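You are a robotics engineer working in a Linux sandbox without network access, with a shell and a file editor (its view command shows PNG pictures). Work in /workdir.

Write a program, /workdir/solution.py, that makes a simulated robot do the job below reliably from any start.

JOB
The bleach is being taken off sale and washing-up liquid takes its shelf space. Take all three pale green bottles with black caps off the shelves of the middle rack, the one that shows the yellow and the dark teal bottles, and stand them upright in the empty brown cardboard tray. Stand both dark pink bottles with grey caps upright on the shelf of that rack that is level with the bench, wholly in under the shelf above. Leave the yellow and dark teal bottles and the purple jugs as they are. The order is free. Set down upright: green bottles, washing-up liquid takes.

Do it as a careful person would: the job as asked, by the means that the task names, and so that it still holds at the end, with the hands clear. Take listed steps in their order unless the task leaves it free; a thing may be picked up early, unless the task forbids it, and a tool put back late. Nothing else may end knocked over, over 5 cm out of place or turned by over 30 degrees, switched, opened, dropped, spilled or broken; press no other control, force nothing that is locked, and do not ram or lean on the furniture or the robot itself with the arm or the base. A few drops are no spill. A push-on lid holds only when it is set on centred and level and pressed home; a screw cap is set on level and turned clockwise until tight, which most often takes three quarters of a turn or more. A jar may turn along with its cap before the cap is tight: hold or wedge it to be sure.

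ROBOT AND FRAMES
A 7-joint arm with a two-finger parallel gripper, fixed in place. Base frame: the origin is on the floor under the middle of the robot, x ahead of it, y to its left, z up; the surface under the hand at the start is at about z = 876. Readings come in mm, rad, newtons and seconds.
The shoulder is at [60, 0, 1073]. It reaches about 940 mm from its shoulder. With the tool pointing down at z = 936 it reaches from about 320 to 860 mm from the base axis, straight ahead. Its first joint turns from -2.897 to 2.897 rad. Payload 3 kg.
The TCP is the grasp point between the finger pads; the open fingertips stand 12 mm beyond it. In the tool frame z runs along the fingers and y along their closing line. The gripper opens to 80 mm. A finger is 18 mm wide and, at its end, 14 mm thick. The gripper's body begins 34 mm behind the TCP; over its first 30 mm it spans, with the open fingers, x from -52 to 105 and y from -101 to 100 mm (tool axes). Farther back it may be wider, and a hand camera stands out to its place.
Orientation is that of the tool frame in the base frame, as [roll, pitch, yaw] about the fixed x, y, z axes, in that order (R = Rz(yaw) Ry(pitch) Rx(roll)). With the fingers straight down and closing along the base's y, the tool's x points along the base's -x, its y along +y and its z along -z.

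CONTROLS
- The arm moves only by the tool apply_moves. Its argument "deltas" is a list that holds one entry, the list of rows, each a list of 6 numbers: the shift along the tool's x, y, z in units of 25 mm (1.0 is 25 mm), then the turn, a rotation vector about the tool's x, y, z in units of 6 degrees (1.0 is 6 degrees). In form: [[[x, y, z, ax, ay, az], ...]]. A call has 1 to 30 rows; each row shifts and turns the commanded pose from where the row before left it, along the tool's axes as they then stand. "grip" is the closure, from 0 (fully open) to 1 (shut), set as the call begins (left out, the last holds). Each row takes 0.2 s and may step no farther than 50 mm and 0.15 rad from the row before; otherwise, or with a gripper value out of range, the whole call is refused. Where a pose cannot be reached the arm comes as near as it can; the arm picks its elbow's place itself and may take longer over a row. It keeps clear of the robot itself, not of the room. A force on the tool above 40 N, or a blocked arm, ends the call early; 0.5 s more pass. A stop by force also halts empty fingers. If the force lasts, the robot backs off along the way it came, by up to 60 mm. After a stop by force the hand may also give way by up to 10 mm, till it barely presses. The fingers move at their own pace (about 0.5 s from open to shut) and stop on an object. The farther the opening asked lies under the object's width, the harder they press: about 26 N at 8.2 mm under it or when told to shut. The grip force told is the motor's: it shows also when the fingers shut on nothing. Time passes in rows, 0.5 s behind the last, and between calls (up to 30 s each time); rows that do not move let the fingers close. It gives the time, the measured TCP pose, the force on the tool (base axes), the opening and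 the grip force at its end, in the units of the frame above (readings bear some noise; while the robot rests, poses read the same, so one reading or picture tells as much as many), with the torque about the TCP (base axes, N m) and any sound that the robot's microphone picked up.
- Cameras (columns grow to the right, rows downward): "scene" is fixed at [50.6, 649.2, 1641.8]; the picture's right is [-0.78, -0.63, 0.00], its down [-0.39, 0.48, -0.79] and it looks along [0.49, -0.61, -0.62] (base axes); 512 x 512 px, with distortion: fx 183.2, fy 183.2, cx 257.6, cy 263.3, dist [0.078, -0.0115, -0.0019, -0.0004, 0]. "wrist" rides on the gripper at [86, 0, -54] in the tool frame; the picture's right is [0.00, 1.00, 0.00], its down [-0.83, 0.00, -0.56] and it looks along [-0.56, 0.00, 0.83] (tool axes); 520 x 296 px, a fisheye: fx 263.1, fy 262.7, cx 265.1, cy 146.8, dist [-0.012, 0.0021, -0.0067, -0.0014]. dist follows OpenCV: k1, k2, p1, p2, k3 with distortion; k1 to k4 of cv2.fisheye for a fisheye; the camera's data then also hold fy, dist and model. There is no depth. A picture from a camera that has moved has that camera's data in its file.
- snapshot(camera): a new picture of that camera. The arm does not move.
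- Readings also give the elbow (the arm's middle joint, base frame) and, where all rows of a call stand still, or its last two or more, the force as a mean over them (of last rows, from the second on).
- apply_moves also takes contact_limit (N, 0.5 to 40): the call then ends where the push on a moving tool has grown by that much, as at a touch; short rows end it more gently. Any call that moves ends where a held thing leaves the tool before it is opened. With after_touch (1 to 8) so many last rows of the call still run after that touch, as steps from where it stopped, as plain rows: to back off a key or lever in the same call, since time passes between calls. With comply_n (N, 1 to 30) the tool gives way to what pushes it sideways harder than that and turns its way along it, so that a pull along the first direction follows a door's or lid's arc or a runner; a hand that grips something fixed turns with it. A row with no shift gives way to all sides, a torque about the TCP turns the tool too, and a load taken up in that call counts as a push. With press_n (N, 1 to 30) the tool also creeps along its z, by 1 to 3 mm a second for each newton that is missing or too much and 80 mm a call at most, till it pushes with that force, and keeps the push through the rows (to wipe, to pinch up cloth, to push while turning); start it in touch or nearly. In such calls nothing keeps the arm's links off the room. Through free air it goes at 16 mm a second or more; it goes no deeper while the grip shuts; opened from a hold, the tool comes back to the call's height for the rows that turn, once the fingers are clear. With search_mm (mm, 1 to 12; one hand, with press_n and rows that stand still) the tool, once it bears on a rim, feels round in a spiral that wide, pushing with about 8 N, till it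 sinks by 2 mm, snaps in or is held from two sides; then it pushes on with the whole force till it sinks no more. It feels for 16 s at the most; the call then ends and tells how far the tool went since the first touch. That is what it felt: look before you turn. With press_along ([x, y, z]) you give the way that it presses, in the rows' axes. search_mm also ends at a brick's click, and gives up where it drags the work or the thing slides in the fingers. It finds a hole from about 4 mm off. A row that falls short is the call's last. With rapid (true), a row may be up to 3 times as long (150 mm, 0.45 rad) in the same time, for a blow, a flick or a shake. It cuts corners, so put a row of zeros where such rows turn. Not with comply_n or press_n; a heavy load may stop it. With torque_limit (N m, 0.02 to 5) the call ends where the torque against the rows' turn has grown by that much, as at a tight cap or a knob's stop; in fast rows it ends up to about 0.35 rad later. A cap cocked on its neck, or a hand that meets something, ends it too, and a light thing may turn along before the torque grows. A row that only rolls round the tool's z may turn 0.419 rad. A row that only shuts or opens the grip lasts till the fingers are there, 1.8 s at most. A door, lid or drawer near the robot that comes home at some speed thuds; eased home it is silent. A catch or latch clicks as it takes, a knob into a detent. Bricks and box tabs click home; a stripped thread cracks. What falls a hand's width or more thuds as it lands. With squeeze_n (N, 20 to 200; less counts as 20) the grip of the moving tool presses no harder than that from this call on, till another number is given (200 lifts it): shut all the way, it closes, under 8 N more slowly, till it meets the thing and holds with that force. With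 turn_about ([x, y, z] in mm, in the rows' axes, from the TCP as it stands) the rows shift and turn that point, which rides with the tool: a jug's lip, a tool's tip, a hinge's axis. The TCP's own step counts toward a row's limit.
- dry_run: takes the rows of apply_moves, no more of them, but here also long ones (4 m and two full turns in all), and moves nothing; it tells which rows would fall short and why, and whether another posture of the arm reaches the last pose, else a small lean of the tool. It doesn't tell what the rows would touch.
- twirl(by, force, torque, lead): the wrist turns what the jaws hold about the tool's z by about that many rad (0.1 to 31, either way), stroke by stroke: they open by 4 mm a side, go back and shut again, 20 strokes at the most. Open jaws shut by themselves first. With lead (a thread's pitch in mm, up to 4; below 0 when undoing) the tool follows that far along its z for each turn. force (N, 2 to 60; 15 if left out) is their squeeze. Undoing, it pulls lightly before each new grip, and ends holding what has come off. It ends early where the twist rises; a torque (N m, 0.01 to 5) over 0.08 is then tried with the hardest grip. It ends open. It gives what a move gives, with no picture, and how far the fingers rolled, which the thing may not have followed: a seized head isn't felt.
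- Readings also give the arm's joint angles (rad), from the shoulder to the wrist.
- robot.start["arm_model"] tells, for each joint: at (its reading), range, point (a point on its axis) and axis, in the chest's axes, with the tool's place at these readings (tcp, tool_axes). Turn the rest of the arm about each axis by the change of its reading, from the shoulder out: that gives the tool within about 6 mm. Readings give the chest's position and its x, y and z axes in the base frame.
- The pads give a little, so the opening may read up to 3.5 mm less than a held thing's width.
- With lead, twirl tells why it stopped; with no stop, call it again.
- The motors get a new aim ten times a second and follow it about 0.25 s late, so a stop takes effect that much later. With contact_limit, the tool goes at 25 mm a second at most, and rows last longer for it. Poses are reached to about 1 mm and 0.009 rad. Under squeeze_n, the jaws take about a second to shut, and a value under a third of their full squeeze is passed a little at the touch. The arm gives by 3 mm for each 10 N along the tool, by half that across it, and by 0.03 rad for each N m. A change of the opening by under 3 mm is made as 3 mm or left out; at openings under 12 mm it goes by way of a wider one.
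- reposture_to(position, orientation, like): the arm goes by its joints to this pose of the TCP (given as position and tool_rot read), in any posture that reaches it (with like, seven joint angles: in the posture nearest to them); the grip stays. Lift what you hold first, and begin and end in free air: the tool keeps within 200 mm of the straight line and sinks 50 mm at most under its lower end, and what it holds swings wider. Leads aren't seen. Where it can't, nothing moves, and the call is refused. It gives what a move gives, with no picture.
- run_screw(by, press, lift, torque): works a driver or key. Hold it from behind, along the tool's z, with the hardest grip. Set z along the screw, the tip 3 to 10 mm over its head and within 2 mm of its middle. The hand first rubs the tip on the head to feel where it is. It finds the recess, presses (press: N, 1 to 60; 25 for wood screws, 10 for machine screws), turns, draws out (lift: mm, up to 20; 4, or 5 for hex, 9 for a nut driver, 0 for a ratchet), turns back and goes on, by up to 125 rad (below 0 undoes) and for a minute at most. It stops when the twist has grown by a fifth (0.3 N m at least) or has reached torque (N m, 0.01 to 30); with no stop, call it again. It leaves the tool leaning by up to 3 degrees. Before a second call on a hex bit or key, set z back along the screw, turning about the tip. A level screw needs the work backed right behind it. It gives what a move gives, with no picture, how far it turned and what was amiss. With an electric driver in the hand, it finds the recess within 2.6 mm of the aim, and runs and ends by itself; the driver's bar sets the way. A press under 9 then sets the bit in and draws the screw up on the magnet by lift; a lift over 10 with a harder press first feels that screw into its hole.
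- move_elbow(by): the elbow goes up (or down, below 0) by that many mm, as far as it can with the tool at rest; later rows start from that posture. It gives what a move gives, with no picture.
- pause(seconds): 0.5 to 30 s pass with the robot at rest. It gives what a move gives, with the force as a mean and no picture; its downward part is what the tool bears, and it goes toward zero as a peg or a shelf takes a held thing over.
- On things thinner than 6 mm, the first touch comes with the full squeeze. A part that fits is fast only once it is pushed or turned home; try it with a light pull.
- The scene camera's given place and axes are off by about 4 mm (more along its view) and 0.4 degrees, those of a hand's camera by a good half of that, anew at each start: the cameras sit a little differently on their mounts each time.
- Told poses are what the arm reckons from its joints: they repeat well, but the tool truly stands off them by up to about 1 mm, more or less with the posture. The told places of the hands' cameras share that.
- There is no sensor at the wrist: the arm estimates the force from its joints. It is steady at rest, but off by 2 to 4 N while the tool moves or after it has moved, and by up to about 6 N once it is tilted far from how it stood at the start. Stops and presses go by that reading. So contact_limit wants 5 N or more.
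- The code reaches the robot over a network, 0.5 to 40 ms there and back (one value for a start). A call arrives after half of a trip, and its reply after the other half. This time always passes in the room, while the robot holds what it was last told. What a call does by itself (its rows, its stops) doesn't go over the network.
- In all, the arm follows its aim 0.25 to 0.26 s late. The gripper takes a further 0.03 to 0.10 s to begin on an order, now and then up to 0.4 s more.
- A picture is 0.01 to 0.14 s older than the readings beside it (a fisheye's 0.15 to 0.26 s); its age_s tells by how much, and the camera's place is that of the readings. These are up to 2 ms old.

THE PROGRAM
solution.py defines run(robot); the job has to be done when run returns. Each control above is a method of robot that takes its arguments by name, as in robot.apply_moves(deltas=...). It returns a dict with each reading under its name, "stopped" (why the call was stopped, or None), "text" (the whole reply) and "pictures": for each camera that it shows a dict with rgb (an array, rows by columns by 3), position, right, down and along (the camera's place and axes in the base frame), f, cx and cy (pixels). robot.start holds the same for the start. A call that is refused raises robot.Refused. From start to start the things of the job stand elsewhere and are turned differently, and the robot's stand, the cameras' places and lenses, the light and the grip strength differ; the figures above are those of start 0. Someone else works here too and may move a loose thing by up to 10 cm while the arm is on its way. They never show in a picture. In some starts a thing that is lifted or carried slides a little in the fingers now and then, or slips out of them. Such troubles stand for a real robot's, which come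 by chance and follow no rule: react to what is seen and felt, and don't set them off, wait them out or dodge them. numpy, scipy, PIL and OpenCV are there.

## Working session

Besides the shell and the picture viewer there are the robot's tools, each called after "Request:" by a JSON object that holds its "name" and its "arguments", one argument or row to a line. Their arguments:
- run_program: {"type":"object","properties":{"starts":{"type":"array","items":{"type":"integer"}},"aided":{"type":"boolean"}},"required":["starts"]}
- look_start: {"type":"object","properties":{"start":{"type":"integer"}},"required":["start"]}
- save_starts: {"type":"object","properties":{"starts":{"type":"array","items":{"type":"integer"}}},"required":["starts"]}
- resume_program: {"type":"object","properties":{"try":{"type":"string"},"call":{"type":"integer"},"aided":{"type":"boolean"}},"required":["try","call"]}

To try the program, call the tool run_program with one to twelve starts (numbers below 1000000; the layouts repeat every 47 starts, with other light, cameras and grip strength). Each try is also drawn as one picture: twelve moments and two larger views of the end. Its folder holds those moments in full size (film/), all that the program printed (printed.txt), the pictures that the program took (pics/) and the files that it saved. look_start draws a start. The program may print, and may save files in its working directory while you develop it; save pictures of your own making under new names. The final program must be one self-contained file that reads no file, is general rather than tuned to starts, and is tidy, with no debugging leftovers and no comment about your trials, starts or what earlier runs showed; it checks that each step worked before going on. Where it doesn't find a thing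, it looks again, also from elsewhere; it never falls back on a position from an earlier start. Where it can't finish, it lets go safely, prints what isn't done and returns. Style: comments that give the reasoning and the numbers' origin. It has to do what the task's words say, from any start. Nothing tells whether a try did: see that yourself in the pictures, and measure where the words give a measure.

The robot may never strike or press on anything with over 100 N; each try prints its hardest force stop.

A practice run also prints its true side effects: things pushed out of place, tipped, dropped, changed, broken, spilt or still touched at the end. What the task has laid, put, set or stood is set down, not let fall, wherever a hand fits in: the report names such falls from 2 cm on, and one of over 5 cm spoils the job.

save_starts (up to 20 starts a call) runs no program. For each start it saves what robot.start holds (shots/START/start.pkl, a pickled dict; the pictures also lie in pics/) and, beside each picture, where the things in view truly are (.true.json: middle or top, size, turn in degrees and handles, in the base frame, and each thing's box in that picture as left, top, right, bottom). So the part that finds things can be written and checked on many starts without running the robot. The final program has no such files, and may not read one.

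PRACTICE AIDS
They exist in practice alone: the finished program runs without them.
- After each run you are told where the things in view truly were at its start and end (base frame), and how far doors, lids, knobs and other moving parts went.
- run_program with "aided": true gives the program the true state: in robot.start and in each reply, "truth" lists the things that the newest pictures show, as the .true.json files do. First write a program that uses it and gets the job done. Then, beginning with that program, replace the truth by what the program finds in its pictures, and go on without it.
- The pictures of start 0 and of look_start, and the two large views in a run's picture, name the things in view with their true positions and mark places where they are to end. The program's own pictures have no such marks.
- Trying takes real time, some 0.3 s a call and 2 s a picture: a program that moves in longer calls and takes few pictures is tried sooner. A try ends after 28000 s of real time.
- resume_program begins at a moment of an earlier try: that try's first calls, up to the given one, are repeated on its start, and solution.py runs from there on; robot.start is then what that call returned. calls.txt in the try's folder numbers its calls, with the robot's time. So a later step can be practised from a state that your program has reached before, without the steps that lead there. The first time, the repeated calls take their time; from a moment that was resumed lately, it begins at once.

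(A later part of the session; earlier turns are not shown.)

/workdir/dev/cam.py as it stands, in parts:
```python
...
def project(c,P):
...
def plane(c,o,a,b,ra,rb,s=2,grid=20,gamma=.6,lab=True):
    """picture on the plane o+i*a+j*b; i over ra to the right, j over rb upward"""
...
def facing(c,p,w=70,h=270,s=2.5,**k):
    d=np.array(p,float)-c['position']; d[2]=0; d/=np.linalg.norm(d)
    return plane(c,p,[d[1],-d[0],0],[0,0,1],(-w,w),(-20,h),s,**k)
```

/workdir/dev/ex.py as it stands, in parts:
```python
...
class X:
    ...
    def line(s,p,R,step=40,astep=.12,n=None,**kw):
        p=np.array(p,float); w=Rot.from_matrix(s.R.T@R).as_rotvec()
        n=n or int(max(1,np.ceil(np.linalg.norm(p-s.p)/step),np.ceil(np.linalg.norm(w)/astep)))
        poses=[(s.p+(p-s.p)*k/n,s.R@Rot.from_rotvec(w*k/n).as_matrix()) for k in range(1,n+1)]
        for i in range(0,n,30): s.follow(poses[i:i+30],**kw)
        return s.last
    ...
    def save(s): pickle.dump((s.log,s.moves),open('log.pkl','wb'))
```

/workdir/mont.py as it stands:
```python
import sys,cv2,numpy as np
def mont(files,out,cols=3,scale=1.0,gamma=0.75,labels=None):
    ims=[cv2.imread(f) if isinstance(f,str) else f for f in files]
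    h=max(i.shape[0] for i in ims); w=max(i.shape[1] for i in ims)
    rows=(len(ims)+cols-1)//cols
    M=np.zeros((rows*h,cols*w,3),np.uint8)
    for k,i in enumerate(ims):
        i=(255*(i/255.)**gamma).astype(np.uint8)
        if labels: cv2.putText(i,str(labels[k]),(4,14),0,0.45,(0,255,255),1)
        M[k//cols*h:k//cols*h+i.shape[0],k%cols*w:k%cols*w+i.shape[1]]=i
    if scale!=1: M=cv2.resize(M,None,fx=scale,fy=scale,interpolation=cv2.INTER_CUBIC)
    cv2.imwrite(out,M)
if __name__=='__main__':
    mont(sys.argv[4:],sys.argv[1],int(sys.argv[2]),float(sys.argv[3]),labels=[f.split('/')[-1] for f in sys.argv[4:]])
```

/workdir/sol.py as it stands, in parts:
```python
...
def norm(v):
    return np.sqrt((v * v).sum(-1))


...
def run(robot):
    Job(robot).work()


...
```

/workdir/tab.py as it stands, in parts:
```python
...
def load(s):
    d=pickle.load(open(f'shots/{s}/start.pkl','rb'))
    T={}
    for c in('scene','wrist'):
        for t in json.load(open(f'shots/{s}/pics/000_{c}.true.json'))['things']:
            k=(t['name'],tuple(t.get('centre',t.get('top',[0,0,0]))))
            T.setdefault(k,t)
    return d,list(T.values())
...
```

Request:
{"name": "run_program", "arguments": {
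  "starts": [0,1,4,5,6,10,13,14],
  "aided": true
}}

```text
start 0: the program ran to its end; ended at 355 s after 201 calls; force stops 0; side effects: none; picture: runs/011_start0/film.png
truly, at the start (base frame, mm): bleach bottle middle [906.0, -222.0, 976.0], turned 15.0 degrees; tray top [412.0, 163.0, 880.0], turned -178.0 degrees; bleach bottle middle [892.0, 71.0, 976.0], turned -87.0 degrees; bleach bottle middle [772.0, 125.0, 1350.0], turned -55.0 degrees; washing-up liquid bottle middle [309.0, -309.0, 982.0], turned -170.0 degrees; centre rack third shelf top [858.0, 215.0, 876.0], turned -90.0 degrees; washing-up liquid bottle middle [486.0, 566.0, 982.0], turned 71.0 degrees; washing-up liquid cap middle [309.0, -309.0, 1084.0], turned -170.0 degrees; price card middle [666.0, -102.0, 1583.0], turned -90.0 degrees
truly, at the end (base frame, mm): bleach bottle middle [408.0, 212.0, 980.0], turned -57.0 degrees; tray top [412.0, 163.0, 880.0], turned -178.0 degrees; bleach bottle middle [509.0, 118.0, 980.0], turned -48.0 degrees; bleach bottle middle [322.0, 113.0, 980.0], turned 62.0 degrees; washing-up liquid bottle middle [751.0, -83.0, 982.0], turned 167.0 degrees; centre rack third shelf top [858.0, 215.0, 876.0], turned -90.0 degrees; washing-up liquid bottle middle [751.0, 216.0, 982.0], turned 20.0 degrees; spray bottle trigger middle [585.0, -433.0, 1101.0], turned to -0.0 degrees (shut 0.0, open 20.0); price card middle [666.0, -205.0, 1215.0], turned -90.0 degrees
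truly, parts that move: spray bottle trigger turns from 0 (shut) to 20 (open) degrees: -0 at the start, -0 to -0 on the way, -0 at the end

start 1: the program ran to its end; ended at 335 s after 192 calls; force stops 0; side effects: none; picture: runs/011_start1/film.png
truly, at the start (base frame, mm): bleach bottle middle [986.0, 129.0, 976.0], turned -111.0 degrees; tray top [383.0, 215.0, 880.0], turned -44.0 degrees; bleach bottle middle [710.0, 538.0, 976.0], turned 66.0 degrees; bleach bottle middle [595.0, 371.0, 1350.0], turned 64.0 degrees; washing-up liquid bottle middle [685.0, -70.0, 982.0], turned 11.0 degrees; centre rack third shelf top [667.0, 476.0, 876.0], turned -45.0 degrees; washing-up liquid bottle middle [71.0, 329.0, 982.0], turned -132.0 degrees; price card middle [378.0, 493.0, 1583.0], turned -45.0 degrees; toilet cleaner cap middle [387.0, 564.0, 1444.0], turned -48.0 degrees; bathroom cleaner cap middle [505.0, 458.0, 1475.0], turned -43.0 degrees; toilet cleaner bottle middle [401.0, 548.0, 1343.0], turned -48.0 degrees; bathroom cleaner bottle middle [505.0, 458.0, 1363.0], turned -43.0 degrees; lemon washing powder box middle [483.0, 438.0, 1713.0], turned -45.0 degrees; lavender washing powder box middle [376.0, 547.0, 1713.0], turned -44.0 degrees; bleach cap middle [595.0, 371.0, 1446.0], turned 64.0 degrees; toilet cleaner cap middle [301.0, 662.0, 1444.0], turned -49.0 degrees
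truly, at the end (base frame, mm): bleach bottle middle [346.0, 317.0, 980.0], turned -16.0 degrees; tray top [383.0, 215.0, 880.0], turned -44.0 degrees; bleach bottle middle [280.0, 250.0, 980.0], turned 120.0 degrees; bleach bottle middle [483.0, 179.0, 980.0], turned 105.0 degrees; washing-up liquid bottle middle [805.0, 188.0, 983.0], turned -6.0 degrees; centre rack third shelf top [667.0, 476.0, 876.0], turned -45.0 degrees; washing-up liquid bottle middle [536.0, 457.0, 982.0], turned 60.0 degrees; bleach cap middle [483.0, 179.0, 1076.0], turned 105.0 degrees; bleach cap middle [280.0, 250.0, 1076.0], turned 120.0 degrees
truly, parts that move: spray bottle trigger turns from 0 (shut) to 20 (open) degrees: -0 at the start, -0 to -0 on the way, -0 at the end

start 4: the program ran to its end; ended at 344 s after 179 calls; force stops 0; side effects: none; picture: runs/011_start4/film.png
truly, at the start (base frame, mm): bleach bottle middle [581.0, -600.0, 976.0], turned 84.0 degrees; tray top [399.0, -139.0, 880.0], turned -49.0 degrees; bleach bottle middle [769.0, -486.0, 976.0], turned -144.0 degrees; bleach bottle middle [694.0, -343.0, 1350.0], turned -134.0 degrees; washing-up liquid bottle middle [178.0, -465.0, 982.0], turned -145.0 degrees; centre rack third shelf top [688.0, -385.0, 876.0], turned -135.0 degrees; washing-up liquid bottle middle [562.0, 185.0, 982.0], turned -57.0 degrees; price card middle [328.0, -473.0, 1583.0], turned -135.0 degrees; floor cleaner cap middle [354.0, -534.0, 1489.0], turned -143.0 degrees; floor cleaner jug middle [349.0, -538.0, 1371.0], turned -143.0 degrees; price card middle [256.0, -545.0, 1215.0], turned -135.0 degrees; lavender washing powder box middle [320.0, -532.0, 1713.0], turned -135.0 degrees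; lemon washing powder box middle [432.0, -418.0, 1713.0], turned -134.0 degrees; washing-up liquid cap middle [178.0, -465.0, 1084.0], turned -145.0 degrees; lemon washing powder box middle [542.0, -310.0, 1713.0], turned -135.0 degrees
truly, at the end (base frame, mm): bleach bottle middle [499.0, -181.0, 980.0], turned 110.0 degrees; tray top [399.0, -139.0, 880.0], turned -49.0 degrees; bleach bottle middle [368.0, -169.0, 980.0], turned 112.0 degrees; bleach bottle middle [369.0, -32.0, 980.0], turned 26.0 degrees; washing-up liquid bottle middle [367.0, -554.0, 982.0], turned -169.0 degrees; centre rack third shelf top [688.0, -385.0, 876.0], turned -135.0 degrees; washing-up liquid bottle middle [614.0, -311.0, 983.0], turned -50.0 degrees; price card middle [256.0, -545.0, 1215.0], turned -135.0 degrees; spray bottle trigger middle [37.0, -649.0, 1101.0], turned to -0.0 degrees (shut 0.0, open 20.0); floor cleaner jug middle [349.0, -538.0, 1371.0], turned -143.0 degrees
truly, parts that move: spray bottle trigger turns from 0 (shut) to 20 (open) degrees: -0 at the start, -0 to -0 on the way, -0 at the end

start 5: the program ran to its end; ended at 371 s after 211 calls; force stops 0; side effects: none; picture: runs/011_start5/film.png
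truly, at the start (base frame, mm): bleach bottle middle [807.0, 342.0, 976.0], turned -106.0 degrees; tray top [206.0, 413.0, 880.0], turned 132.0 degrees; bleach bottle middle [497.0, 759.0, 976.0], turned 72.0 degrees; bleach bottle middle [522.0, 597.0, 1350.0], turned 34.0 degrees; washing-up liquid bottle middle [347.0, 134.0, 982.0], turned 11.0 degrees; centre rack third shelf top [526.0, 688.0, 876.0], turned -45.0 degrees; washing-up liquid bottle middle [143.0, 711.0, 982.0], turned -39.0 degrees; price card middle [614.0, 329.0, 1583.0], turned -45.0 degrees; washing-up liquid cap middle [347.0, 134.0, 1084.0], turned 11.0 degrees; floor cleaner cap middle [676.0, 354.0, 1489.0], turned -53.0 degrees; floor cleaner jug middle [679.0, 349.0, 1371.0], turned -53.0 degrees; lemon washing powder box middle [559.0, 432.0, 1713.0], turned -44.0 degrees; bleach cap middle [522.0, 597.0, 1446.0], turned 34.0 degrees; lemon washing powder box middle [452.0, 543.0, 1713.0], turned -45.0 degrees
truly, at the end (base frame, mm): bleach bottle middle [109.0, 455.0, 980.0], turned -37.0 degrees; bleach bottle middle [238.0, 445.0, 980.0], turned 162.0 degrees; bleach bottle middle [236.0, 305.0, 980.0], turned 149.0 degrees; washing-up liquid bottle middle [663.0, 399.0, 982.0], turned -35.0 degrees; centre rack third shelf top [526.0, 688.0, 876.0], turned -45.0 degrees; washing-up liquid bottle middle [415.0, 648.0, 983.0], turned -102.0 degrees
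truly, parts that move: spray bottle trigger turns from 0 (shut) to 20 (open) degrees: -0 at the start, -0 to -0 on the way, -0 at the end

start 6: the program ran to its end; ended at 351 s after 189 calls; force stops 0; side effects: washing up liquid tipped; washing up liquid/cap is still touched; picture: runs/011_start6/film.png
truly, at the start (base frame, mm): bleach bottle middle [868.0, -205.0, 976.0], turned -70.0 degrees; tray top [487.0, 55.0, 880.0], turned -68.0 degrees; bleach bottle middle [889.0, 3.0, 976.0], turned -65.0 degrees; bleach bottle middle [835.0, -188.0, 1350.0], turned -86.0 degrees; washing-up liquid bottle middle [350.0, -437.0, 982.0], turned -140.0 degrees; centre rack third shelf top [858.0, 15.0, 876.0], turned -90.0 degrees; washing-up liquid bottle middle [503.0, 427.0, 982.0], turned 83.0 degrees; price card middle [666.0, 231.0, 1583.0], turned -90.0 degrees; bathroom cleaner cap middle [731.0, 116.0, 1475.0], turned -88.0 degrees; toilet cleaner cap middle [722.0, 275.0, 1444.0], turned -93.0 degrees; bathroom cleaner bottle middle [731.0, 116.0, 1363.0], turned -88.0 degrees
truly, at the end (base frame, mm): bleach bottle middle [497.0, 163.0, 980.0], turned -78.0 degrees; tray top [487.0, 55.0, 880.0], turned -68.0 degrees; bleach bottle middle [532.0, 71.0, 980.0], turned -160.0 degrees; bleach bottle middle [479.0, -56.0, 980.0], turned 17.0 degrees; washing-up liquid bottle middle [350.0, -437.0, 982.0], turned -140.0 degrees; centre rack third shelf top [858.0, 15.0, 876.0], turned -90.0 degrees; washing-up liquid bottle middle [197.0, 220.0, 1278.0], turned 93.0 degrees; washing-up liquid cap middle [244.0, 295.0, 1329.0], turned 93.0 degrees; bleach cap middle [497.0, 163.0, 1076.0], turned -78.0 degrees; bleach cap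 middle [532.0, 71.0, 1076.0], turned -160.0 degrees; price card middle [666.0, 389.0, 1214.0], turned -90.0 degrees
truly, parts that move: spray bottle trigger turns from 0 (shut) to 20 (open) degrees: -0 at the start, -0 to -0 on the way, -0 at the end

start 10: the program ran to its end; ended at 311 s after 176 calls; force stops 0; side effects: none; picture: runs/011_start10/film.png
truly, at the start (base frame, mm): bleach bottle middle [872.0, 55.0, 976.0], turned -75.0 degrees; tray top [430.0, 376.0, 880.0], turned 169.0 degrees; bleach bottle middle [728.0, 275.0, 976.0], turned -88.0 degrees; bleach bottle middle [795.0, 45.0, 1350.0], turned 21.0 degrees; washing-up liquid bottle middle [453.0, -165.0, 982.0], turned -149.0 degrees; centre rack third shelf top [808.0, 265.0, 876.0], turned -90.0 degrees; washing-up liquid bottle middle [503.0, 618.0, 982.0], turned 81.0 degrees; price card middle [616.0, -52.0, 1583.0], turned -90.0 degrees; floor cleaner cap middle [678.0, -78.0, 1489.0], turned -98.0 degrees; floor cleaner jug middle [677.0, -83.0, 1371.0], turned -98.0 degrees; lemon washing powder box middle [651.0, 60.0, 1713.0], turned -89.0 degrees; lemon washing powder box middle [653.0, 214.0, 1713.0], turned -90.0 degrees; bathroom cleaner cap middle [681.0, 366.0, 1475.0], turned -88.0 degrees; bleach cap middle [795.0, 45.0, 1446.0], turned 21.0 degrees; lavender washing powder box middle [653.0, -100.0, 1713.0], turned -90.0 degrees; bathroom cleaner bottle middle [681.0, 366.0, 1363.0], turned -88.0 degrees
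truly, at the end (base frame, mm): bleach bottle middle [449.0, 428.0, 980.0], turned -65.0 degrees; bleach bottle middle [534.0, 406.0, 980.0], turned -74.0 degrees; bleach bottle middle [345.0, 440.0, 980.0], turned -21.0 degrees; washing-up liquid bottle middle [702.0, 313.0, 982.0], turned -56.0 degrees; washing-up liquid bottle middle [701.0, 215.0, 982.0], turned 14.0 degrees; spray bottle trigger middle [535.0, -383.0, 1101.0], turned to -0.0 degrees (shut 0.0, open 20.0); price card middle [616.0, -155.0, 1215.0], turned -90.0 degrees
truly, parts that move: spray bottle trigger turns from 0 (shut) to 20 (open) degrees: -0 at the start, -0 to -0 on the way, -0 at the end

start 13: the program ran to its end; ended at 375 s after 203 calls; force stops 0; side effects: none; picture: runs/011_start13/film.png
truly, at the start (base frame, mm): bleach bottle middle [940.0, 122.0, 976.0], turned 82.0 degrees; tray top [368.0, 184.0, 880.0], turned 138.0 degrees; bleach bottle middle [701.0, 604.0, 976.0], turned -44.0 degrees; bleach bottle middle [760.0, 299.0, 1350.0], turned 37.0 degrees; washing-up liquid bottle middle [758.0, -304.0, 982.0], turned -145.0 degrees; centre rack third shelf top [668.0, 476.0, 876.0], turned -45.0 degrees; washing-up liquid bottle middle [124.0, 251.0, 982.0], turned 167.0 degrees; price card middle [379.0, 493.0, 1583.0], turned -45.0 degrees; toilet cleaner cap middle [387.0, 563.0, 1444.0], turned -48.0 degrees; bathroom cleaner cap middle [505.0, 458.0, 1475.0], turned -43.0 degrees; bathroom cleaner bottle middle [505.0, 458.0, 1363.0], turned -43.0 degrees; toilet cleaner bottle middle [401.0, 548.0, 1343.0], turned -48.0 degrees; washing-up liquid cap middle [124.0, 251.0, 1084.0], turned 167.0 degrees; lemon washing powder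 box middle [483.0, 438.0, 1713.0], turned -45.0 degrees; toilet cleaner cap middle [301.0, 662.0, 1444.0], turned -49.0 degrees; lavender washing powder box middle [376.0, 547.0, 1713.0], turned -44.0 degrees
truly, at the end (base frame, mm): bleach bottle middle [325.0, 278.0, 980.0], turned -145.0 degrees; tray top [368.0, 184.0, 880.0], turned 138.0 degrees; bleach bottle middle [407.0, 85.0, 980.0], turned 64.0 degrees; bleach bottle middle [474.0, 155.0, 980.0], turned 168.0 degrees; washing-up liquid bottle middle [805.0, 189.0, 983.0], turned -88.0 degrees; centre rack third shelf top [668.0, 476.0, 876.0], turned -45.0 degrees; washing-up liquid bottle middle [576.0, 419.0, 982.0], turned 23.0 degrees; bleach cap middle [407.0, 85.0, 1076.0], turned 64.0 degrees; bleach cap middle [474.0, 155.0, 1076.0], turned 168.0 degrees; bleach cap middle [325.0, 278.0, 1076.0], turned -145.0 degrees
truly, parts that move: spray bottle trigger turns from 0 (shut) to 20 (open) degrees: -0 at the start, -0 to -0 on the way, -0 at the end

start 14: the program ran to its end; ended at 373 s after 199 calls; force stops 0; side effects: none; picture: runs/011_start14/film.png
truly, at the start (base frame, mm): bleach bottle middle [754.0, 303.0, 976.0], turned 28.0 degrees; tray top [246.0, 441.0, 880.0], turned -170.0 degrees; bleach bottle middle [583.0, 540.0, 976.0], turned 47.0 degrees; bleach bottle middle [507.0, 521.0, 1350.0], turned -22.0 degrees; washing-up liquid bottle middle [711.0, 74.0, 982.0], turned -2.0 degrees; centre rack third shelf top [597.0, 617.0, 876.0], turned -45.0 degrees; washing-up liquid bottle middle [15.0, 569.0, 982.0], turned 30.0 degrees; bleach cap middle [507.0, 521.0, 1446.0], turned -22.0 degrees; price card middle [685.0, 258.0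, 1583.0], turned -45.0 degrees; bathroom cleaner cap middle [435.0, 599.0, 1475.0], turned -43.0 degrees; lemon washing powder box middle [523.0, 472.0, 1713.0], turned -45.0 degrees; lemon washing powder box middle [630.0, 361.0, 1713.0], turned -44.0 degrees; bathroom cleaner bottle middle [435.0, 599.0, 1363.0], turned -43.0 degrees; floor cleaner cap middle [747.0, 283.0, 1489.0], turned -53.0 degrees; floor cleaner jug middle [750.0, 278.0, 1371.0], turned -53.0 degrees
truly, at the end (base frame, mm): bleach bottle middle [238.0, 487.0, 980.0], turned 129.0 degrees; tray top [246.0, 441.0, 880.0], turned -170.0 degrees; bleach bottle middle [350.0, 412.0, 980.0], turned 146.0 degrees; bleach bottle middle [158.0, 379.0, 980.0], turned 42.0 degrees; washing-up liquid bottle middle [524.0, 541.0, 982.0], turned 12.0 degrees; centre rack third shelf top [597.0, 617.0, 876.0], turned -45.0 degrees; washing-up liquid bottle middle [735.0, 329.0, 982.0], turned -95.0 degrees
truly, parts that move: spray bottle trigger turns from 0 (shut) to 20 (open) degrees: -0 at the start, -0 to -0 on the way, -0 at the end
```

```bash
cd /workdir && grep -h -v '^   \(lifted\|over\|down\|open\)' runs/011_start6/log.txt | cut -c1-170; grep -A8 'plan green \[ 201' runs/011_start6/log.txt | cut -c1-150;  tail -8 runs/011_start6/log.txt | cut -c1-200; grep 'MOVED\|moved\|TROUBLE' runs/011*/log.txt | cut -c1-200; grep -c held runs/011*/log.txt; grep held runs/011_start{0,5,10}/log.txt | cut -c1-120
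```

```text
plan green [222. -12.] 876.0 up [-0.98  0.   -0.17] gaps 30.0 27.0 to [-136.   58.] worth 9.0 len 117 78 1
     held t 91.2 rel [ -1.  -1. -98.] tilt 1 w 29.1 p [ 889.    3. 1082.]
plan green [ 201. -220.] 876.0 up [-0.89 -0.36 -0.28] gaps 4.0 27.0 to [60.  0.] worth 9.0 len 141 110 1
     held t 143.5 rel [-19.   1. -98.] tilt 10 w 30.9 p [ 868. -206. 1081.]
     held t 150.9 rel [-20.  -5. -99.] tilt 12 w 30.6 p [ 911. -206. 1089.]
     held t 159.8 rel [-20.  -8. -99.] tilt 12 w 30.4 p [ 890.  -84. 1086.]
     held t 171.4 rel [   8.    5. -101.] tilt 6 w 29.6 p [ 727.   16. 1083.]
   unrolled t 172.4 p [ 726.9   15.8 1083. ] w 29.6 F [-0.2, -0.6, -5.5] ([8.0, 4.0, -101.0], 5, 877.0)
plan green [60.  1.] 876.0 up [-0.8  0.  -0.6] gaps 25.0 29.0 to [-100.  -32.] worth 9.0 len 144 52 1
MOVED check green [727.  16.] [744.  23.] camera at [ 586.3  196.7 1024.8]
moved
plan green [77.  8.] 876.0 up [-0.87  0.   -0.48] gaps 35.0 40.0 to [-173.  148.] worth 9.0 len 155 66 1
     held t 221.5 rel [  1.  -0. -98.] tilt 0 w 29.3 p [ 743.   23. 1083.]
plan green [ 168. -203.] 1250.0 up [-0.96  0.   -0.28] gaps 17.0 40.0 to [-187.  -68.] worth 0.0 len 217 101 3
     held t 281.0 rel [  0.  -2. -98.] tilt 1 w 29.1 p [ 583.  -90. 1319.]
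plan pink [-164.  412.] 876.0 up [-0.87  0.   -0.48] gaps 40.0 17.0 to [ 85. -25.] worth 9.0 len 134 87 1
     held t 316.5 rel [   0.   -1. -101.] tilt 0 w 31.0 p [ 503.  428. 1092.]
TROUBLE the arm cannot keep to its path
[{'name': 'bleach bottle', 'centre': [496.0, 162.0, 980.0], 'size': [70.0, 70.0, 201.0], 'yaw': -78.0, 'tilt': 0, 'foot_top_z': [880.0, 1081.0]}, {'name': 'bleach bottle'
   trouble t 341.7 p [ 664.9  174.2 1122.6] w 31.0 F [2.3, -1.4, 0.7] ([-1.0, -0.0, -101.0], 0, 915.0)
pending [('pink', array([-317., -452.])), ('pink', array([-164.,  412.])), ('pink', array([-470.,  205.]))]
plan green [ 201. -220.] 876.0 up [-0.89 -0.36 -0.28] gaps 4.0 27.0 to [60.  0.] worth 9.0 len 141 110 1
     held t 143.5 rel [-19.   1. -98.] tilt 10 w 30.9 p [ 868. -206. 1081.]
   lifted t 144.6 p [ 868.3 -205.6 1082. ] w 30.7 F [0.3, -0.9, -6.6] ([-19.0, 1.0, -99.0], 10, 876.0)
     held t 150.9 rel [-20.  -5. -99.] tilt 12 w 30.6 p [ 911. -206. 1089.]
     held t 159.8 rel [-20.  -8. -99.] tilt 12 w 30.4 p [ 890.  -84. 1086.]
   over t 167.7 p [ 728.1   15.6 1082.9] w 30.4 F [0.2, -0.7, -5.1] ([-20.0, -10.0, -99.0], 12, 877.0)
     held t 171.4 rel [   8.    5. -101.] tilt 6 w 29.6 p [ 727.   16. 1083.]
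   unrolled t 172.4 p [ 726.9   15.8 1083. ] w 29.6 F [-0.2, -0.6, -5.5] ([8.0, 4.0, -101.0], 5, 877.0)
   down t 174.9 p [ 727.3   16.  1080.2] w 29.6 F [-0.5, -1.1, -5.3] ([8.0, 4.0, -102.0], 5, 874.0)
   open t 290.9 p [ 479.7  -53.8 1077.9] w 62.1 F [4.4, -2.1, 0.3] ([-1.0, -2.0, -98.0], 0, 880.0)
plan pink [-164.  412.] 876.0 up [-0.87  0.   -0.48] gaps 40.0 17.0 to [ 85. -25.] worth 9.0 len 134 87 1
     held t 316.5 rel [   0.   -1. -101.] tilt 0 w 31.0 p [ 503.  428. 1092.]
   lifted t 317.6 p [ 502.9  427.6 1091.8] w 31.0 F [3.2, -1.7, -1.2] ([0.0, -1.0, -101.0], 0, 885.0)
TROUBLE the arm cannot keep to its path
[{'name': 'bleach bottle', 'centre': [496.0, 162.0, 980.0], 'size': [70.0, 70.0, 201.0], 'yaw': -78.0, 'tilt': 0, 'foot_top_z': [880.0, 1081.0]}, {'name': 'bleach bottle', 'centre': [532.0, 71.0, 980.
   trouble t 341.7 p [ 664.9  174.2 1122.6] w 31.0 F [2.3, -1.4, 0.7] ([-1.0, -0.0, -101.0], 0, 915.0)
pending [('pink', array([-317., -452.])), ('pink', array([-164.,  412.])), ('pink', array([-470.,  205.]))]
runs/011_start0/log.txt:MOVED check green [727. 215.] [734. 235.] camera at [ 520.6  215.8 1195.9]
runs/011_start0/log.txt:moved
runs/011_start10/log.txt:MOVED check green [439. 422.] [449. 428.] camera at [ 621.4  279.6 1403. ]
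runs/011_start6/log.txt:MOVED check green [727.  16.] [744.  23.] camera at [ 586.3  196.7 1024.8]
runs/011_start6/log.txt:moved
runs/011_start6/log.txt:TROUBLE the arm cannot keep to its path
runs/011_start0/log.txt:7
runs/011_start1/log.txt:3
runs/011_start10/log.txt:3
runs/011_start13/log.txt:3
runs/011_start14/log.txt:2
runs/011_start4/log.txt:2
runs/011_start5/log.txt:2
runs/011_start6/log.txt:8
runs/011_start0/log.txt:     held t 75.9 rel [  0.   2. -98.] tilt 0 w 29.4 p [ 907. -222. 1083.]
runs/011_start0/log.txt:     held t 148.6 rel [ -3.  -1. -98.] tilt 2 w 31.4 p [ 892.   71. 1084.]
runs/011_start0/log.txt:     held t 156.3 rel [ -2.  -4. -98.] tilt 3 w 31.0 p [ 956.  183. 1087.]
runs/011_start0/log.txt:     held t 172.7 rel [ -4.  -4. -98.] tilt 3 w 30.8 p [ 892.  244. 1087.]
runs/011_start0/log.txt:     held t 188.6 rel [  3.  10. -99.] tilt 6 w 30.2 p [ 726.  214. 1083.]
runs/011_start0/log.txt:     held t 219.9 rel [  0.  -0. -98.] tilt 1 w 29.6 p [ 734.  235. 1082.]
runs/011_start0/log.txt:     held t 280.3 rel [  -0.    0. -100.] tilt 0 w 31.2 p [ 486.  566. 1092.]
runs/011_start5/log.txt:     held t 109.9 rel [ -1.  -0. -97.] tilt 0 w 29.4 p [ 497.  760. 1083.]
runs/011_start5/log.txt:     held t 280.4 rel [  -1.    0. -100.] tilt 0 w 31.1 p [ 143.  711. 1092.]
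runs/011_start10/log.txt:     held t 79.5 rel [  0.   0. -98.] tilt 0 w 29.1 p [ 729.  275. 1083.]
runs/011_start10/log.txt:     held t 186.5 rel [ -1.   1. -98.] tilt 0 w 29.1 p [ 795.   45. 1457.]
runs/011_start10/log.txt:     held t 228.5 rel [   0.   -1. -100.] tilt 0 w 30.8 p [ 503.  619. 1092.]
```

```bash
cd /workdir && export OMP_NUM_THREADS=1 && grep -B6 'MOVED check' runs/011_start10/log.txt | cut -c1-150; cat > dev/data.py <<'E'
import pickle,glob,sys,re
sys.path[:0]=['/workdir/dev','/workdir']
import numpy as np,cv2
from mont import mont
def views(run,tags=None):
    out=[]
    for f in sorted(glob.glob(f'/workdir/runs/{run}/v*.pkl')):
        v=pickle.load(open(f,'rb')); v['n']=int(f[-7:-4])
        if tags is None or v['tag'] in tags: out.append(v)
    return out
def runs(pat='*'):
    return sorted({f.split('/')[-2] for f in glob.glob(f'/workdir/runs/{pat}/v001.pkl')})
def startof(run): return int(run.split('start')[1])
E
python3 - <<'E'
import sys; sys.path[:0]=['/workdir/dev']
from data import *
V=views('011_start4')
ims=[v['pictures']['wrist']['rgb'][::-1,::-1,::-1] for v in V[1:16]]
mont(ims,'pics/m.png',3,0.95,0.65,[(v['tag'],np.round(v['pictures']['wrist']['position']).tolist()) for v in V[1:16]])
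E
```

```text
plan green [ 255. -210.] 876.0 up [-0.98  0.   -0.17] gaps 24.0 32.0 to [-178.  157.] worth 9.0 len 145 119 6
   lifted t 148.6 p [ 872.2   55.2 1083.4] w 29.4 F [2.5, -0.6, -7.3] ([1.0, -0.0, -98.0], 1, 884.0)
   over t 164.8 p [ 438.5  422.4 1087.1] w 30.0 F [3.9, -3.5, -4.5] ([6.0, 3.0, -97.0], 4, 887.0)
   down t 167.8 p [ 439.   422.3 1079.3] w 30.0 F [2.3, -1.5, -4.9] ([5.0, 3.0, -97.0], 4, 879.0)
   open t 169.9 p [ 438.3  421.5 1079. ] w 61.9 F [1.7, -0.9, 1.3] ([11.0, 6.0, -99.0], 0, 880.0)
plan green [ 178. -220.] 1250.0 up [-1.    0.   -0.07] gaps 24.0 28.0 to [-273.  176.] worth 0.0 len 64 72 2
MOVED check green [439. 422.] [449. 428.] camera at [ 621.4  279.6 1403. ]
```

View /workdir/pics/m.png

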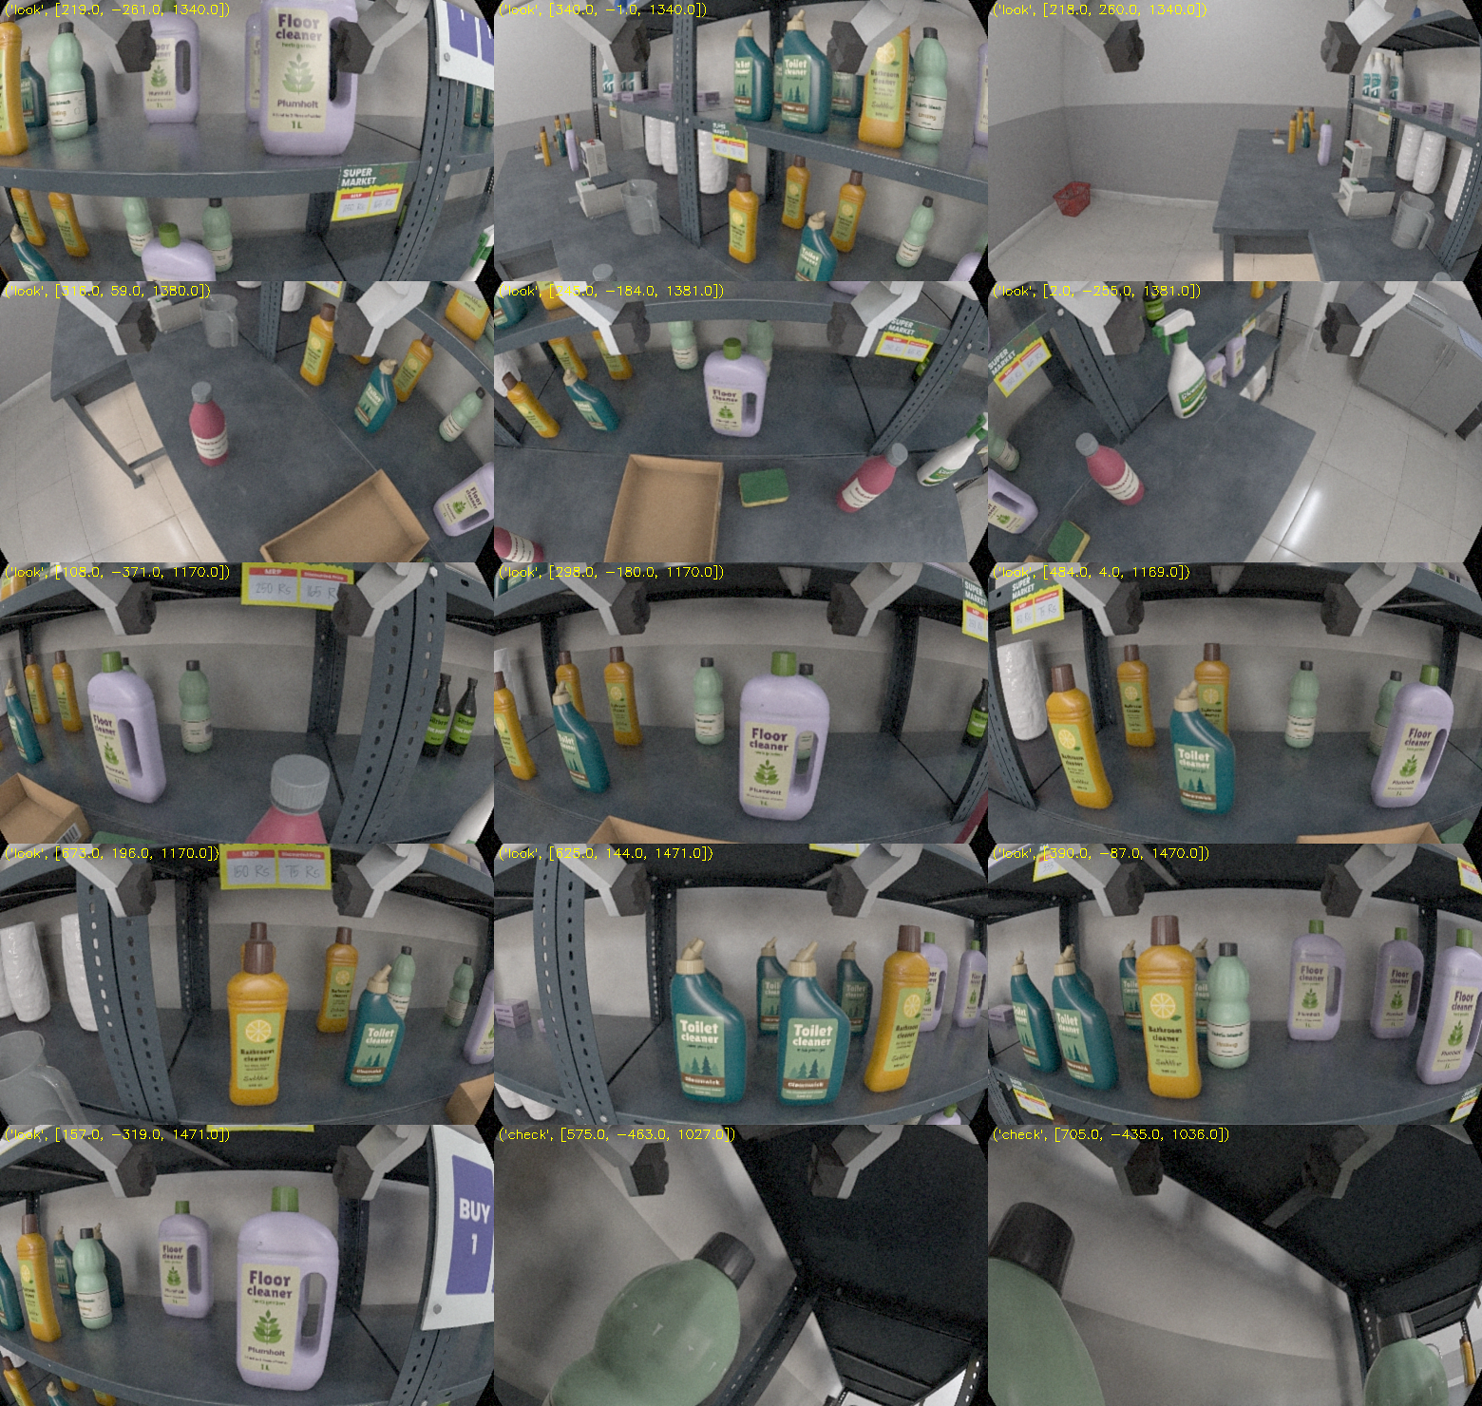

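```bash
cd /workdir && export OMP_NUM_THREADS=1 && cat > /tmp/prof.py <<'E'
import sys; sys.path[:0]=['/workdir/dev']
from data import *
from cam import *
acc={}
N={'bleach bottle':'green','washing-up liquid bottle':'pink','floor cleaner jug':'purple','bathroom cleaner bottle':'yellow','toilet cleaner bottle':'teal'}
for run in runs():
    for v in views(run,('look','check')):
        c=v['pictures']['wrist']
        for t in v['truth']:
            k=N.get(t['name'])
            if not k or t['tilt']>1: continue
            p=np.array([*t['centre'][:2],t['foot_top_z'][0]]); d=p+[0,0,150]-c['position']; D=np.hypot(*d[:2])
            if abs(d[2])/D>(.3 if k in('green','pink') else .5) or D>480 or D<170: continue
            x,y=project(c,p+np.array([[0,0,60],[0,0,210]]))
            if not((x>30)&(x<490)&(y>5)&(y<280)).all(): continue
            if k in('green','pink'): im=facing(c,p,w=70,h=270,s=3,grid=0,gamma=1)
            else:
                a=np.radians(t['yaw']+90); f=np.array([np.cos(a),np.sin(a),0])
                if (f[:2]@d[:2])/D<.96: continue
                im=plane(c,p,[f[1],-f[0],0],[0,0,1],(-70,70),(-20,270),3,grid=0,gamma=1)
            acc.setdefault(k,[]).append(im/im.mean()*90)
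out=[]
for k,L in acc.items():
    print(k,len(L)); im=np.clip(np.median(L,0)*1.3,0,255).astype(np.uint8); ov=im.copy()
    for i in range(-60,70,10): cv2.line(ov,((i+70)*3,0),((i+70)*3,999),(0,255,255),1)
    for j in range(0,270,10): cv2.line(ov,(0,(270-j)*3),(999,(270-j)*3),(0,255,255),1)
    im=cv2.addWeighted(im,.85,ov,.15,0)
    for j in range(0,270,20): cv2.putText(im,str(j),(0,(270-j)*3+3),0,.4,(0,0,255),1)
    for i in range(-60,70,20): cv2.putText(im,str(i),((i+70)*3-8,10),0,.4,(0,0,255),1)
    out.append(im)
mont(out,'/workdir/pics/m.png',5,.95,.8)
E
python3 /tmp/prof.py
```

```text
purple 43
teal 32
green 53
pink 3
yellow 6
```

View /workdir/pics/m.png

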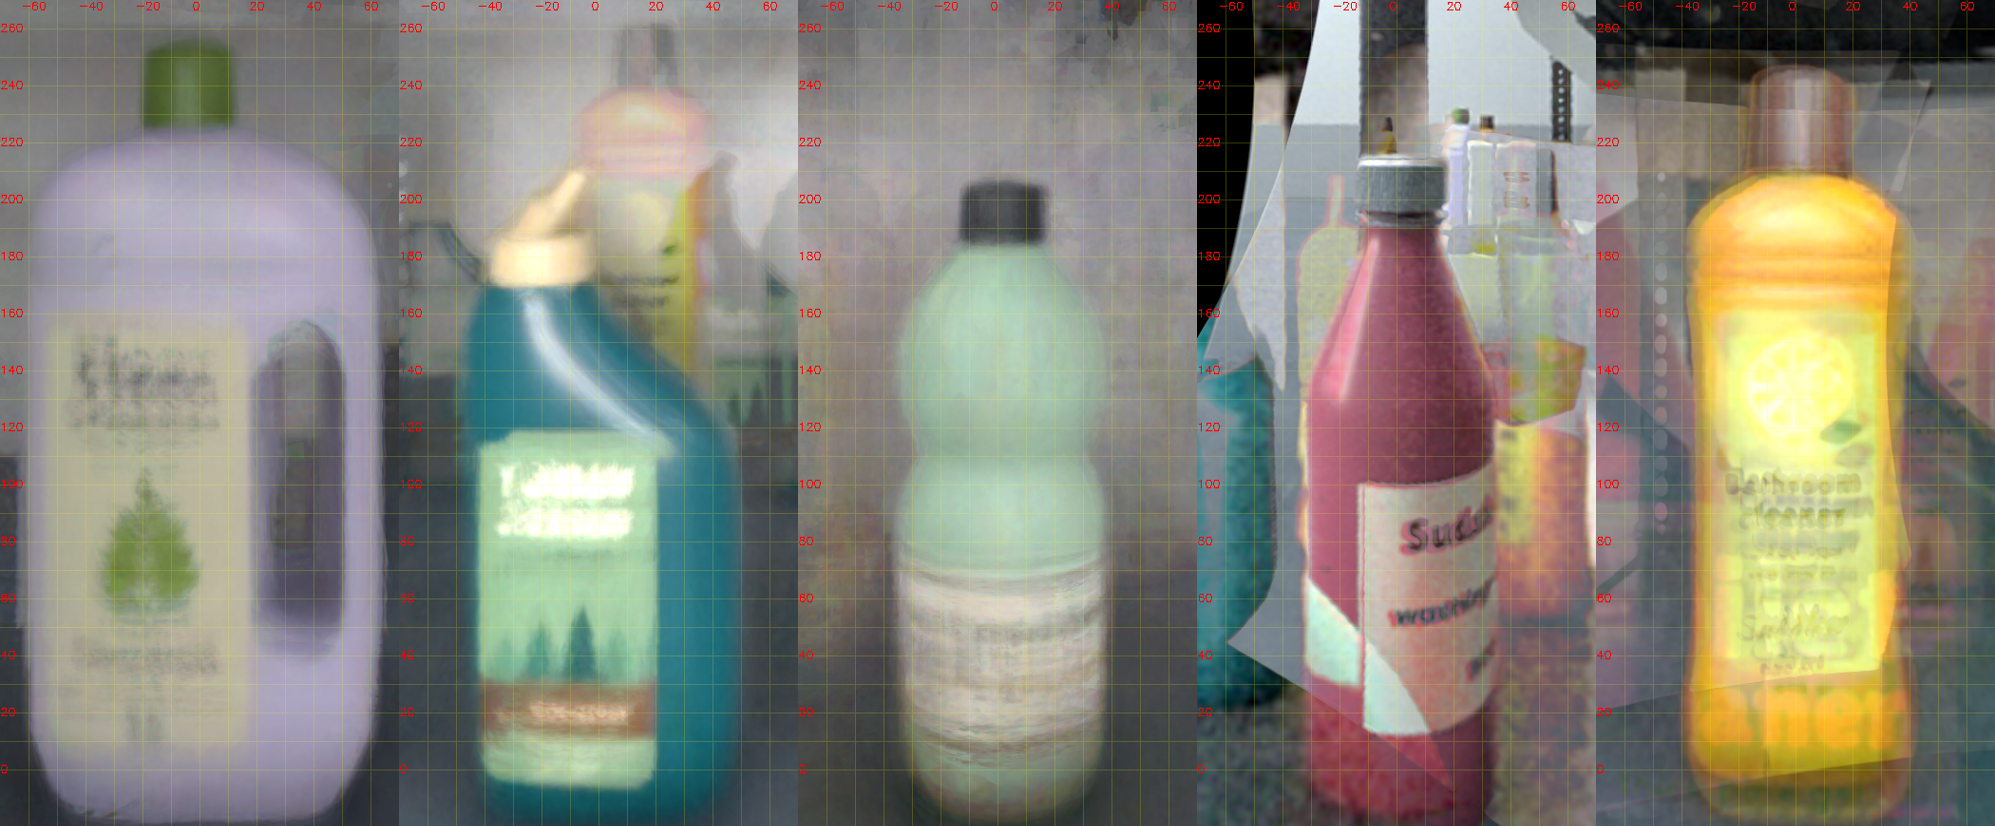

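```bash
cd /workdir && export OMP_NUM_THREADS=1 && cat > /tmp/col.py <<'E'
import sys; sys.path[:0]=['/workdir/dev']
from data import *
from cam import *
np.set_printoptions(precision=2,suppress=True,linewidth=200)
# name -> class, height, lateral, depth
S={'bleach bottle':[('green',140,0,30),('glabel',50,0,34)],'washing-up liquid bottle':[('pink',140,0,28)],'floor cleaner jug':[('purple',185,0,27),('plabel',110,40,28)],'bathroom cleaner bottle':[('yellow',180,0,22),('ylabel',70,18,22)],'toilet cleaner bottle':[('teal',70,-32,22),('tlabel',78,10,24)]}
def feat(rgb):
    f=np.log(cv2.GaussianBlur(rgb.astype('f4'),(0,0),1.0)+4); return np.dstack([(f[...,0]-f[...,2])/2,f[...,1]-(f[...,0]+f[...,2])/2,f.mean(2)])
allp={}
for run in runs():
    acc={}
    for v in views(run,('look','check')):
        c=v['pictures']['wrist']; F=feat(c['rgb'])
        acc.setdefault('med',[]).append(np.median(F[:,40:-40].reshape(-1,3),0))
        if v['tag']=='look' and v['n']<14: acc.setdefault('finger',[]).append(np.median(F[280:292,85:100].reshape(-1,3),0))
        for t in v['truth']:
            pts=[]
            if t['name']=='tray': pts=[('tray',np.array(t['top']))]
            for k,h,y,r in S.get(t['name'],[]):
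                p=np.array([*t['centre'][:2],t['foot_top_z'][0]+h]); a=np.radians(t['yaw']+90); f=np.array([np.cos(a),np.sin(a),0])
                if k[0]=='g' or k=='pink': f=p-c['position']; f[2]=0; f/=np.linalg.norm(f)
                pts.append((k,p-f*r+y*np.array([-f[1],f[0],0])))
            for k,p in pts:
                x,y=project(c,p)
                if 30<x<490 and 3<y<205: acc.setdefault(k,[]).append(F[int(y),int(x)]); allp.setdefault(k,[]).append(F[int(y),int(x)]-[*np.median(acc['med'],0)[:2],0])
    print(run[4:],' '.join('%s %s'%(k,np.median(acc[k],0)[:3 if k in('med','green') else 2]) for k in ['med','finger','green','tlabel','glabel','plabel','purple'] if k in acc))
for k,L in allp.items(): print(k,len(L),np.percentile(L,[10,25,50,75,90],0).T.tolist().__repr__().replace('0.','.')[:0],*np.percentile(L,[10,25,50,75,90],0).T)
E
python3 /tmp/col.py
```

```text
start3 med [ 0.01 -0.03  4.17] finger [ 0.02 -0.04] green [0.01 0.13 4.99] tlabel [0.04 0.25] glabel [ 0.08 -0.  ] plabel [0.13 0.05] purple [-0.02 -0.13]
start7 med [-0.07  0.02  3.87] finger [-0.05  0.01] green [-0.07  0.19  4.48] tlabel [-0.06  0.27] glabel [0.01 0.05] plabel [0.06 0.09] purple [-0.12 -0.11]
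start9 med [-0.06 -0.01  3.81] finger [-0.07 -0.03] green [-0.06  0.16  4.55] tlabel [-0.04  0.26] glabel [0.   0.02] plabel [0.08 0.05] purple [-0.1  -0.14]
start0 med [-0.06  0.04  3.92] finger [-0.05  0.02] green [-0.07  0.2   4.57] tlabel [-0.03  0.3 ] glabel [0.01 0.05] plabel [0.06 0.11] purple [-0.1  -0.09]
start1 med [-0.03  0.01  4.09] finger [-0.02 -0.  ] green [-0.03  0.18  4.54] tlabel [-0.01  0.26] glabel [0.03 0.04] plabel [0.09 0.08] purple [-0.06 -0.11]
start10 med [-0.03 -0.    3.92] finger [-0.02 -0.01] green [-0.03  0.17  4.69] tlabel [-0.    0.27] glabel [0.07 0.03] plabel [0.1  0.07] purple [-0.07 -0.08]
start13 med [-0.06  0.    3.93] finger [-0.04 -0.01] green [-0.06  0.17  4.55] tlabel [-0.04  0.26] glabel [0.   0.03] plabel [0.07 0.07] purple [-0.1  -0.11]
start14 med [-0.02 -0.01  4.02] finger [-0.02 -0.02] green [-0.03  0.16  4.69] tlabel [-0.    0.24] glabel [0.04 0.03] plabel [0.11 0.06] purple [-0.05 -0.11]
start4 med [-0.    0.01  4.01] finger [0.01 0.  ] green [0.01 0.18 4.44] tlabel [0.03 0.27] glabel [0.09 0.05] plabel [0.12 0.08] purple [-0.04 -0.11]
start5 med [ 0.04 -0.    4.17] finger [ 0.03 -0.02] green [0.04 0.16 4.67] tlabel [0.06 0.26] glabel [0.1  0.02] plabel [0.16 0.06] purple [-0.   -0.12]
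start6 med [0.04 0.01 3.89] finger [ 0.04 -0.01] green [0.04 0.17 4.56] tlabel [0.06 0.27] glabel [0.11 0.03] plabel [0.16 0.07] purple [-0.   -0.11]
green 395  [-0.02 -0.01  0.    0.01  0.03] [0.   0.15 0.17 0.17 0.18] [3.83 4.27 4.6  4.79 4.97]
glabel 295  [0.02 0.05 0.08 0.11 0.14] [-0.02  0.01  0.03  0.04  0.05] [4.02 4.46 4.71 4.88 5.04]
ylabel 69  [0.26 0.3  0.33 0.34 0.36] [0.27 0.34 0.37 0.38 0.39] [4.08 4.32 4.47 4.69 4.81]
teal 79  [-0.7  -0.61 -0.49 -0.22 -0.05] [0.08 0.18 0.4  0.52 0.58] [3.35 3.5  3.68 3.95 4.51]
tlabel 76  [0.01 0.02 0.03 0.03 0.04] [0.23 0.25 0.26 0.27 0.28] [4.21 4.32 4.43 4.56 4.69]
tray 51  [0.21 0.29 0.31 0.32 0.35] [0.02 0.03 0.04 0.05 0.08] [3.56 3.91 4.15 4.29 4.46]
pink 126  [0.2  0.24 0.27 0.28 0.3 ] [-0.5  -0.49 -0.45 -0.4  -0.33] [3.62 3.91 4.19 4.37 4.51]
purple 97  [-0.05 -0.04 -0.03 -0.02 -0.01] [-0.13 -0.13 -0.12 -0.09 -0.05] [4.13 4.5  4.81 4.97 5.07]
plabel 96  [0.   0.11 0.13 0.14 0.15] [0.04 0.06 0.07 0.07 0.14] [4.3  4.53 4.74 4.89 4.98]
yellow 70  [0.48 0.61 0.75 0.86 0.94] [0.11 0.21 0.32 0.42 0.5 ] [3.85 4.07 4.18 4.34 4.49]
```

```bash
cd /workdir && export OMP_NUM_THREADS=1 && cat >> dev/data.py <<'E'
def rackframe(V):
    sh=[t for v in V for t in v['truth'] if t['name']=='centre rack third shelf'][0]
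    a=np.radians(sh['yaw']+90); u=np.array([np.cos(a),np.sin(a),0]); v=np.array([-u[1],u[0],0])
    return a,np.array([*sh['top'][:2],0])-u*(367/2+7.5),u,v
E
cat > /tmp/rk.py <<'E'
import sys; sys.path[:0]=['/workdir/dev']
from data import *
from cam import *
import warnings; warnings.simplefilter('ignore')
A=[];B=[]
def rect(c,P):
    x,y=project(c,P); im=cv2.remap(c['rgb'][...,::-1].copy(),x.astype('f4'),y.astype('f4'),cv2.INTER_LINEAR).astype('f2')
    im/=np.median(c['rgb'])/70; im[(x<25)|(x>495)|(y<1)|(y>294)|((y>205)&(abs(abs(x-265)-140)<65))|(np.linalg.norm(P-c['position'],axis=-1)>800)]=np.nan; return im
for run in runs()[::2]:
    V=views(run,('look',))[:13]; a,o,u,v=rackframe(V)
    for w in V:
        c=w['pictures']['wrist']
        I=np.arange(800,-900,-1.25); J=np.arange(1700,860,-1.25)
        A.append(rect(c,o+I[None,:,None]*v+J[:,None,None]*np.array([0,0,1])))
        J=np.arange(60,-480,-1.25)
        B.append(rect(c,o+I[None,:,None]*v+J[:,None,None]*u+[0,0,876]))
out=[]
for L,top,lo in((A,1700,880),(B,60,-460)):
    im=np.concatenate([np.nanmedian(np.array([l[i:i+40] for l in L],'f4'),0) for i in range(0,len(L[0]),40)])
    im=np.clip(np.nan_to_num(im)*1.5,0,255).astype(np.uint8)
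    for j in range(lo,top,40): y=int((top-j)/1.25); cv2.putText(im,str(j),(0,y+3),0,.35,(0,0,255),1); cv2.line(im,(30,y),(45,y),(0,0,255),1)
    for i in range(-880,800,40): x=int((800-i)/1.25); cv2.putText(im,str(i),(x-12,10),0,.3,(0,0,255),1); cv2.line(im,(x,12),(x,22),(0,0,255),1)
    out.append(im)
np.save('/tmp/front.npy',out[0]); np.save('/tmp/bench.npy',out[1])
cv2.imwrite('/workdir/pics/m.png',(255*(np.vstack(out)/255.)**.75).astype(np.uint8))
E
python3 /tmp/rk.py
```

```text
(no output)
```

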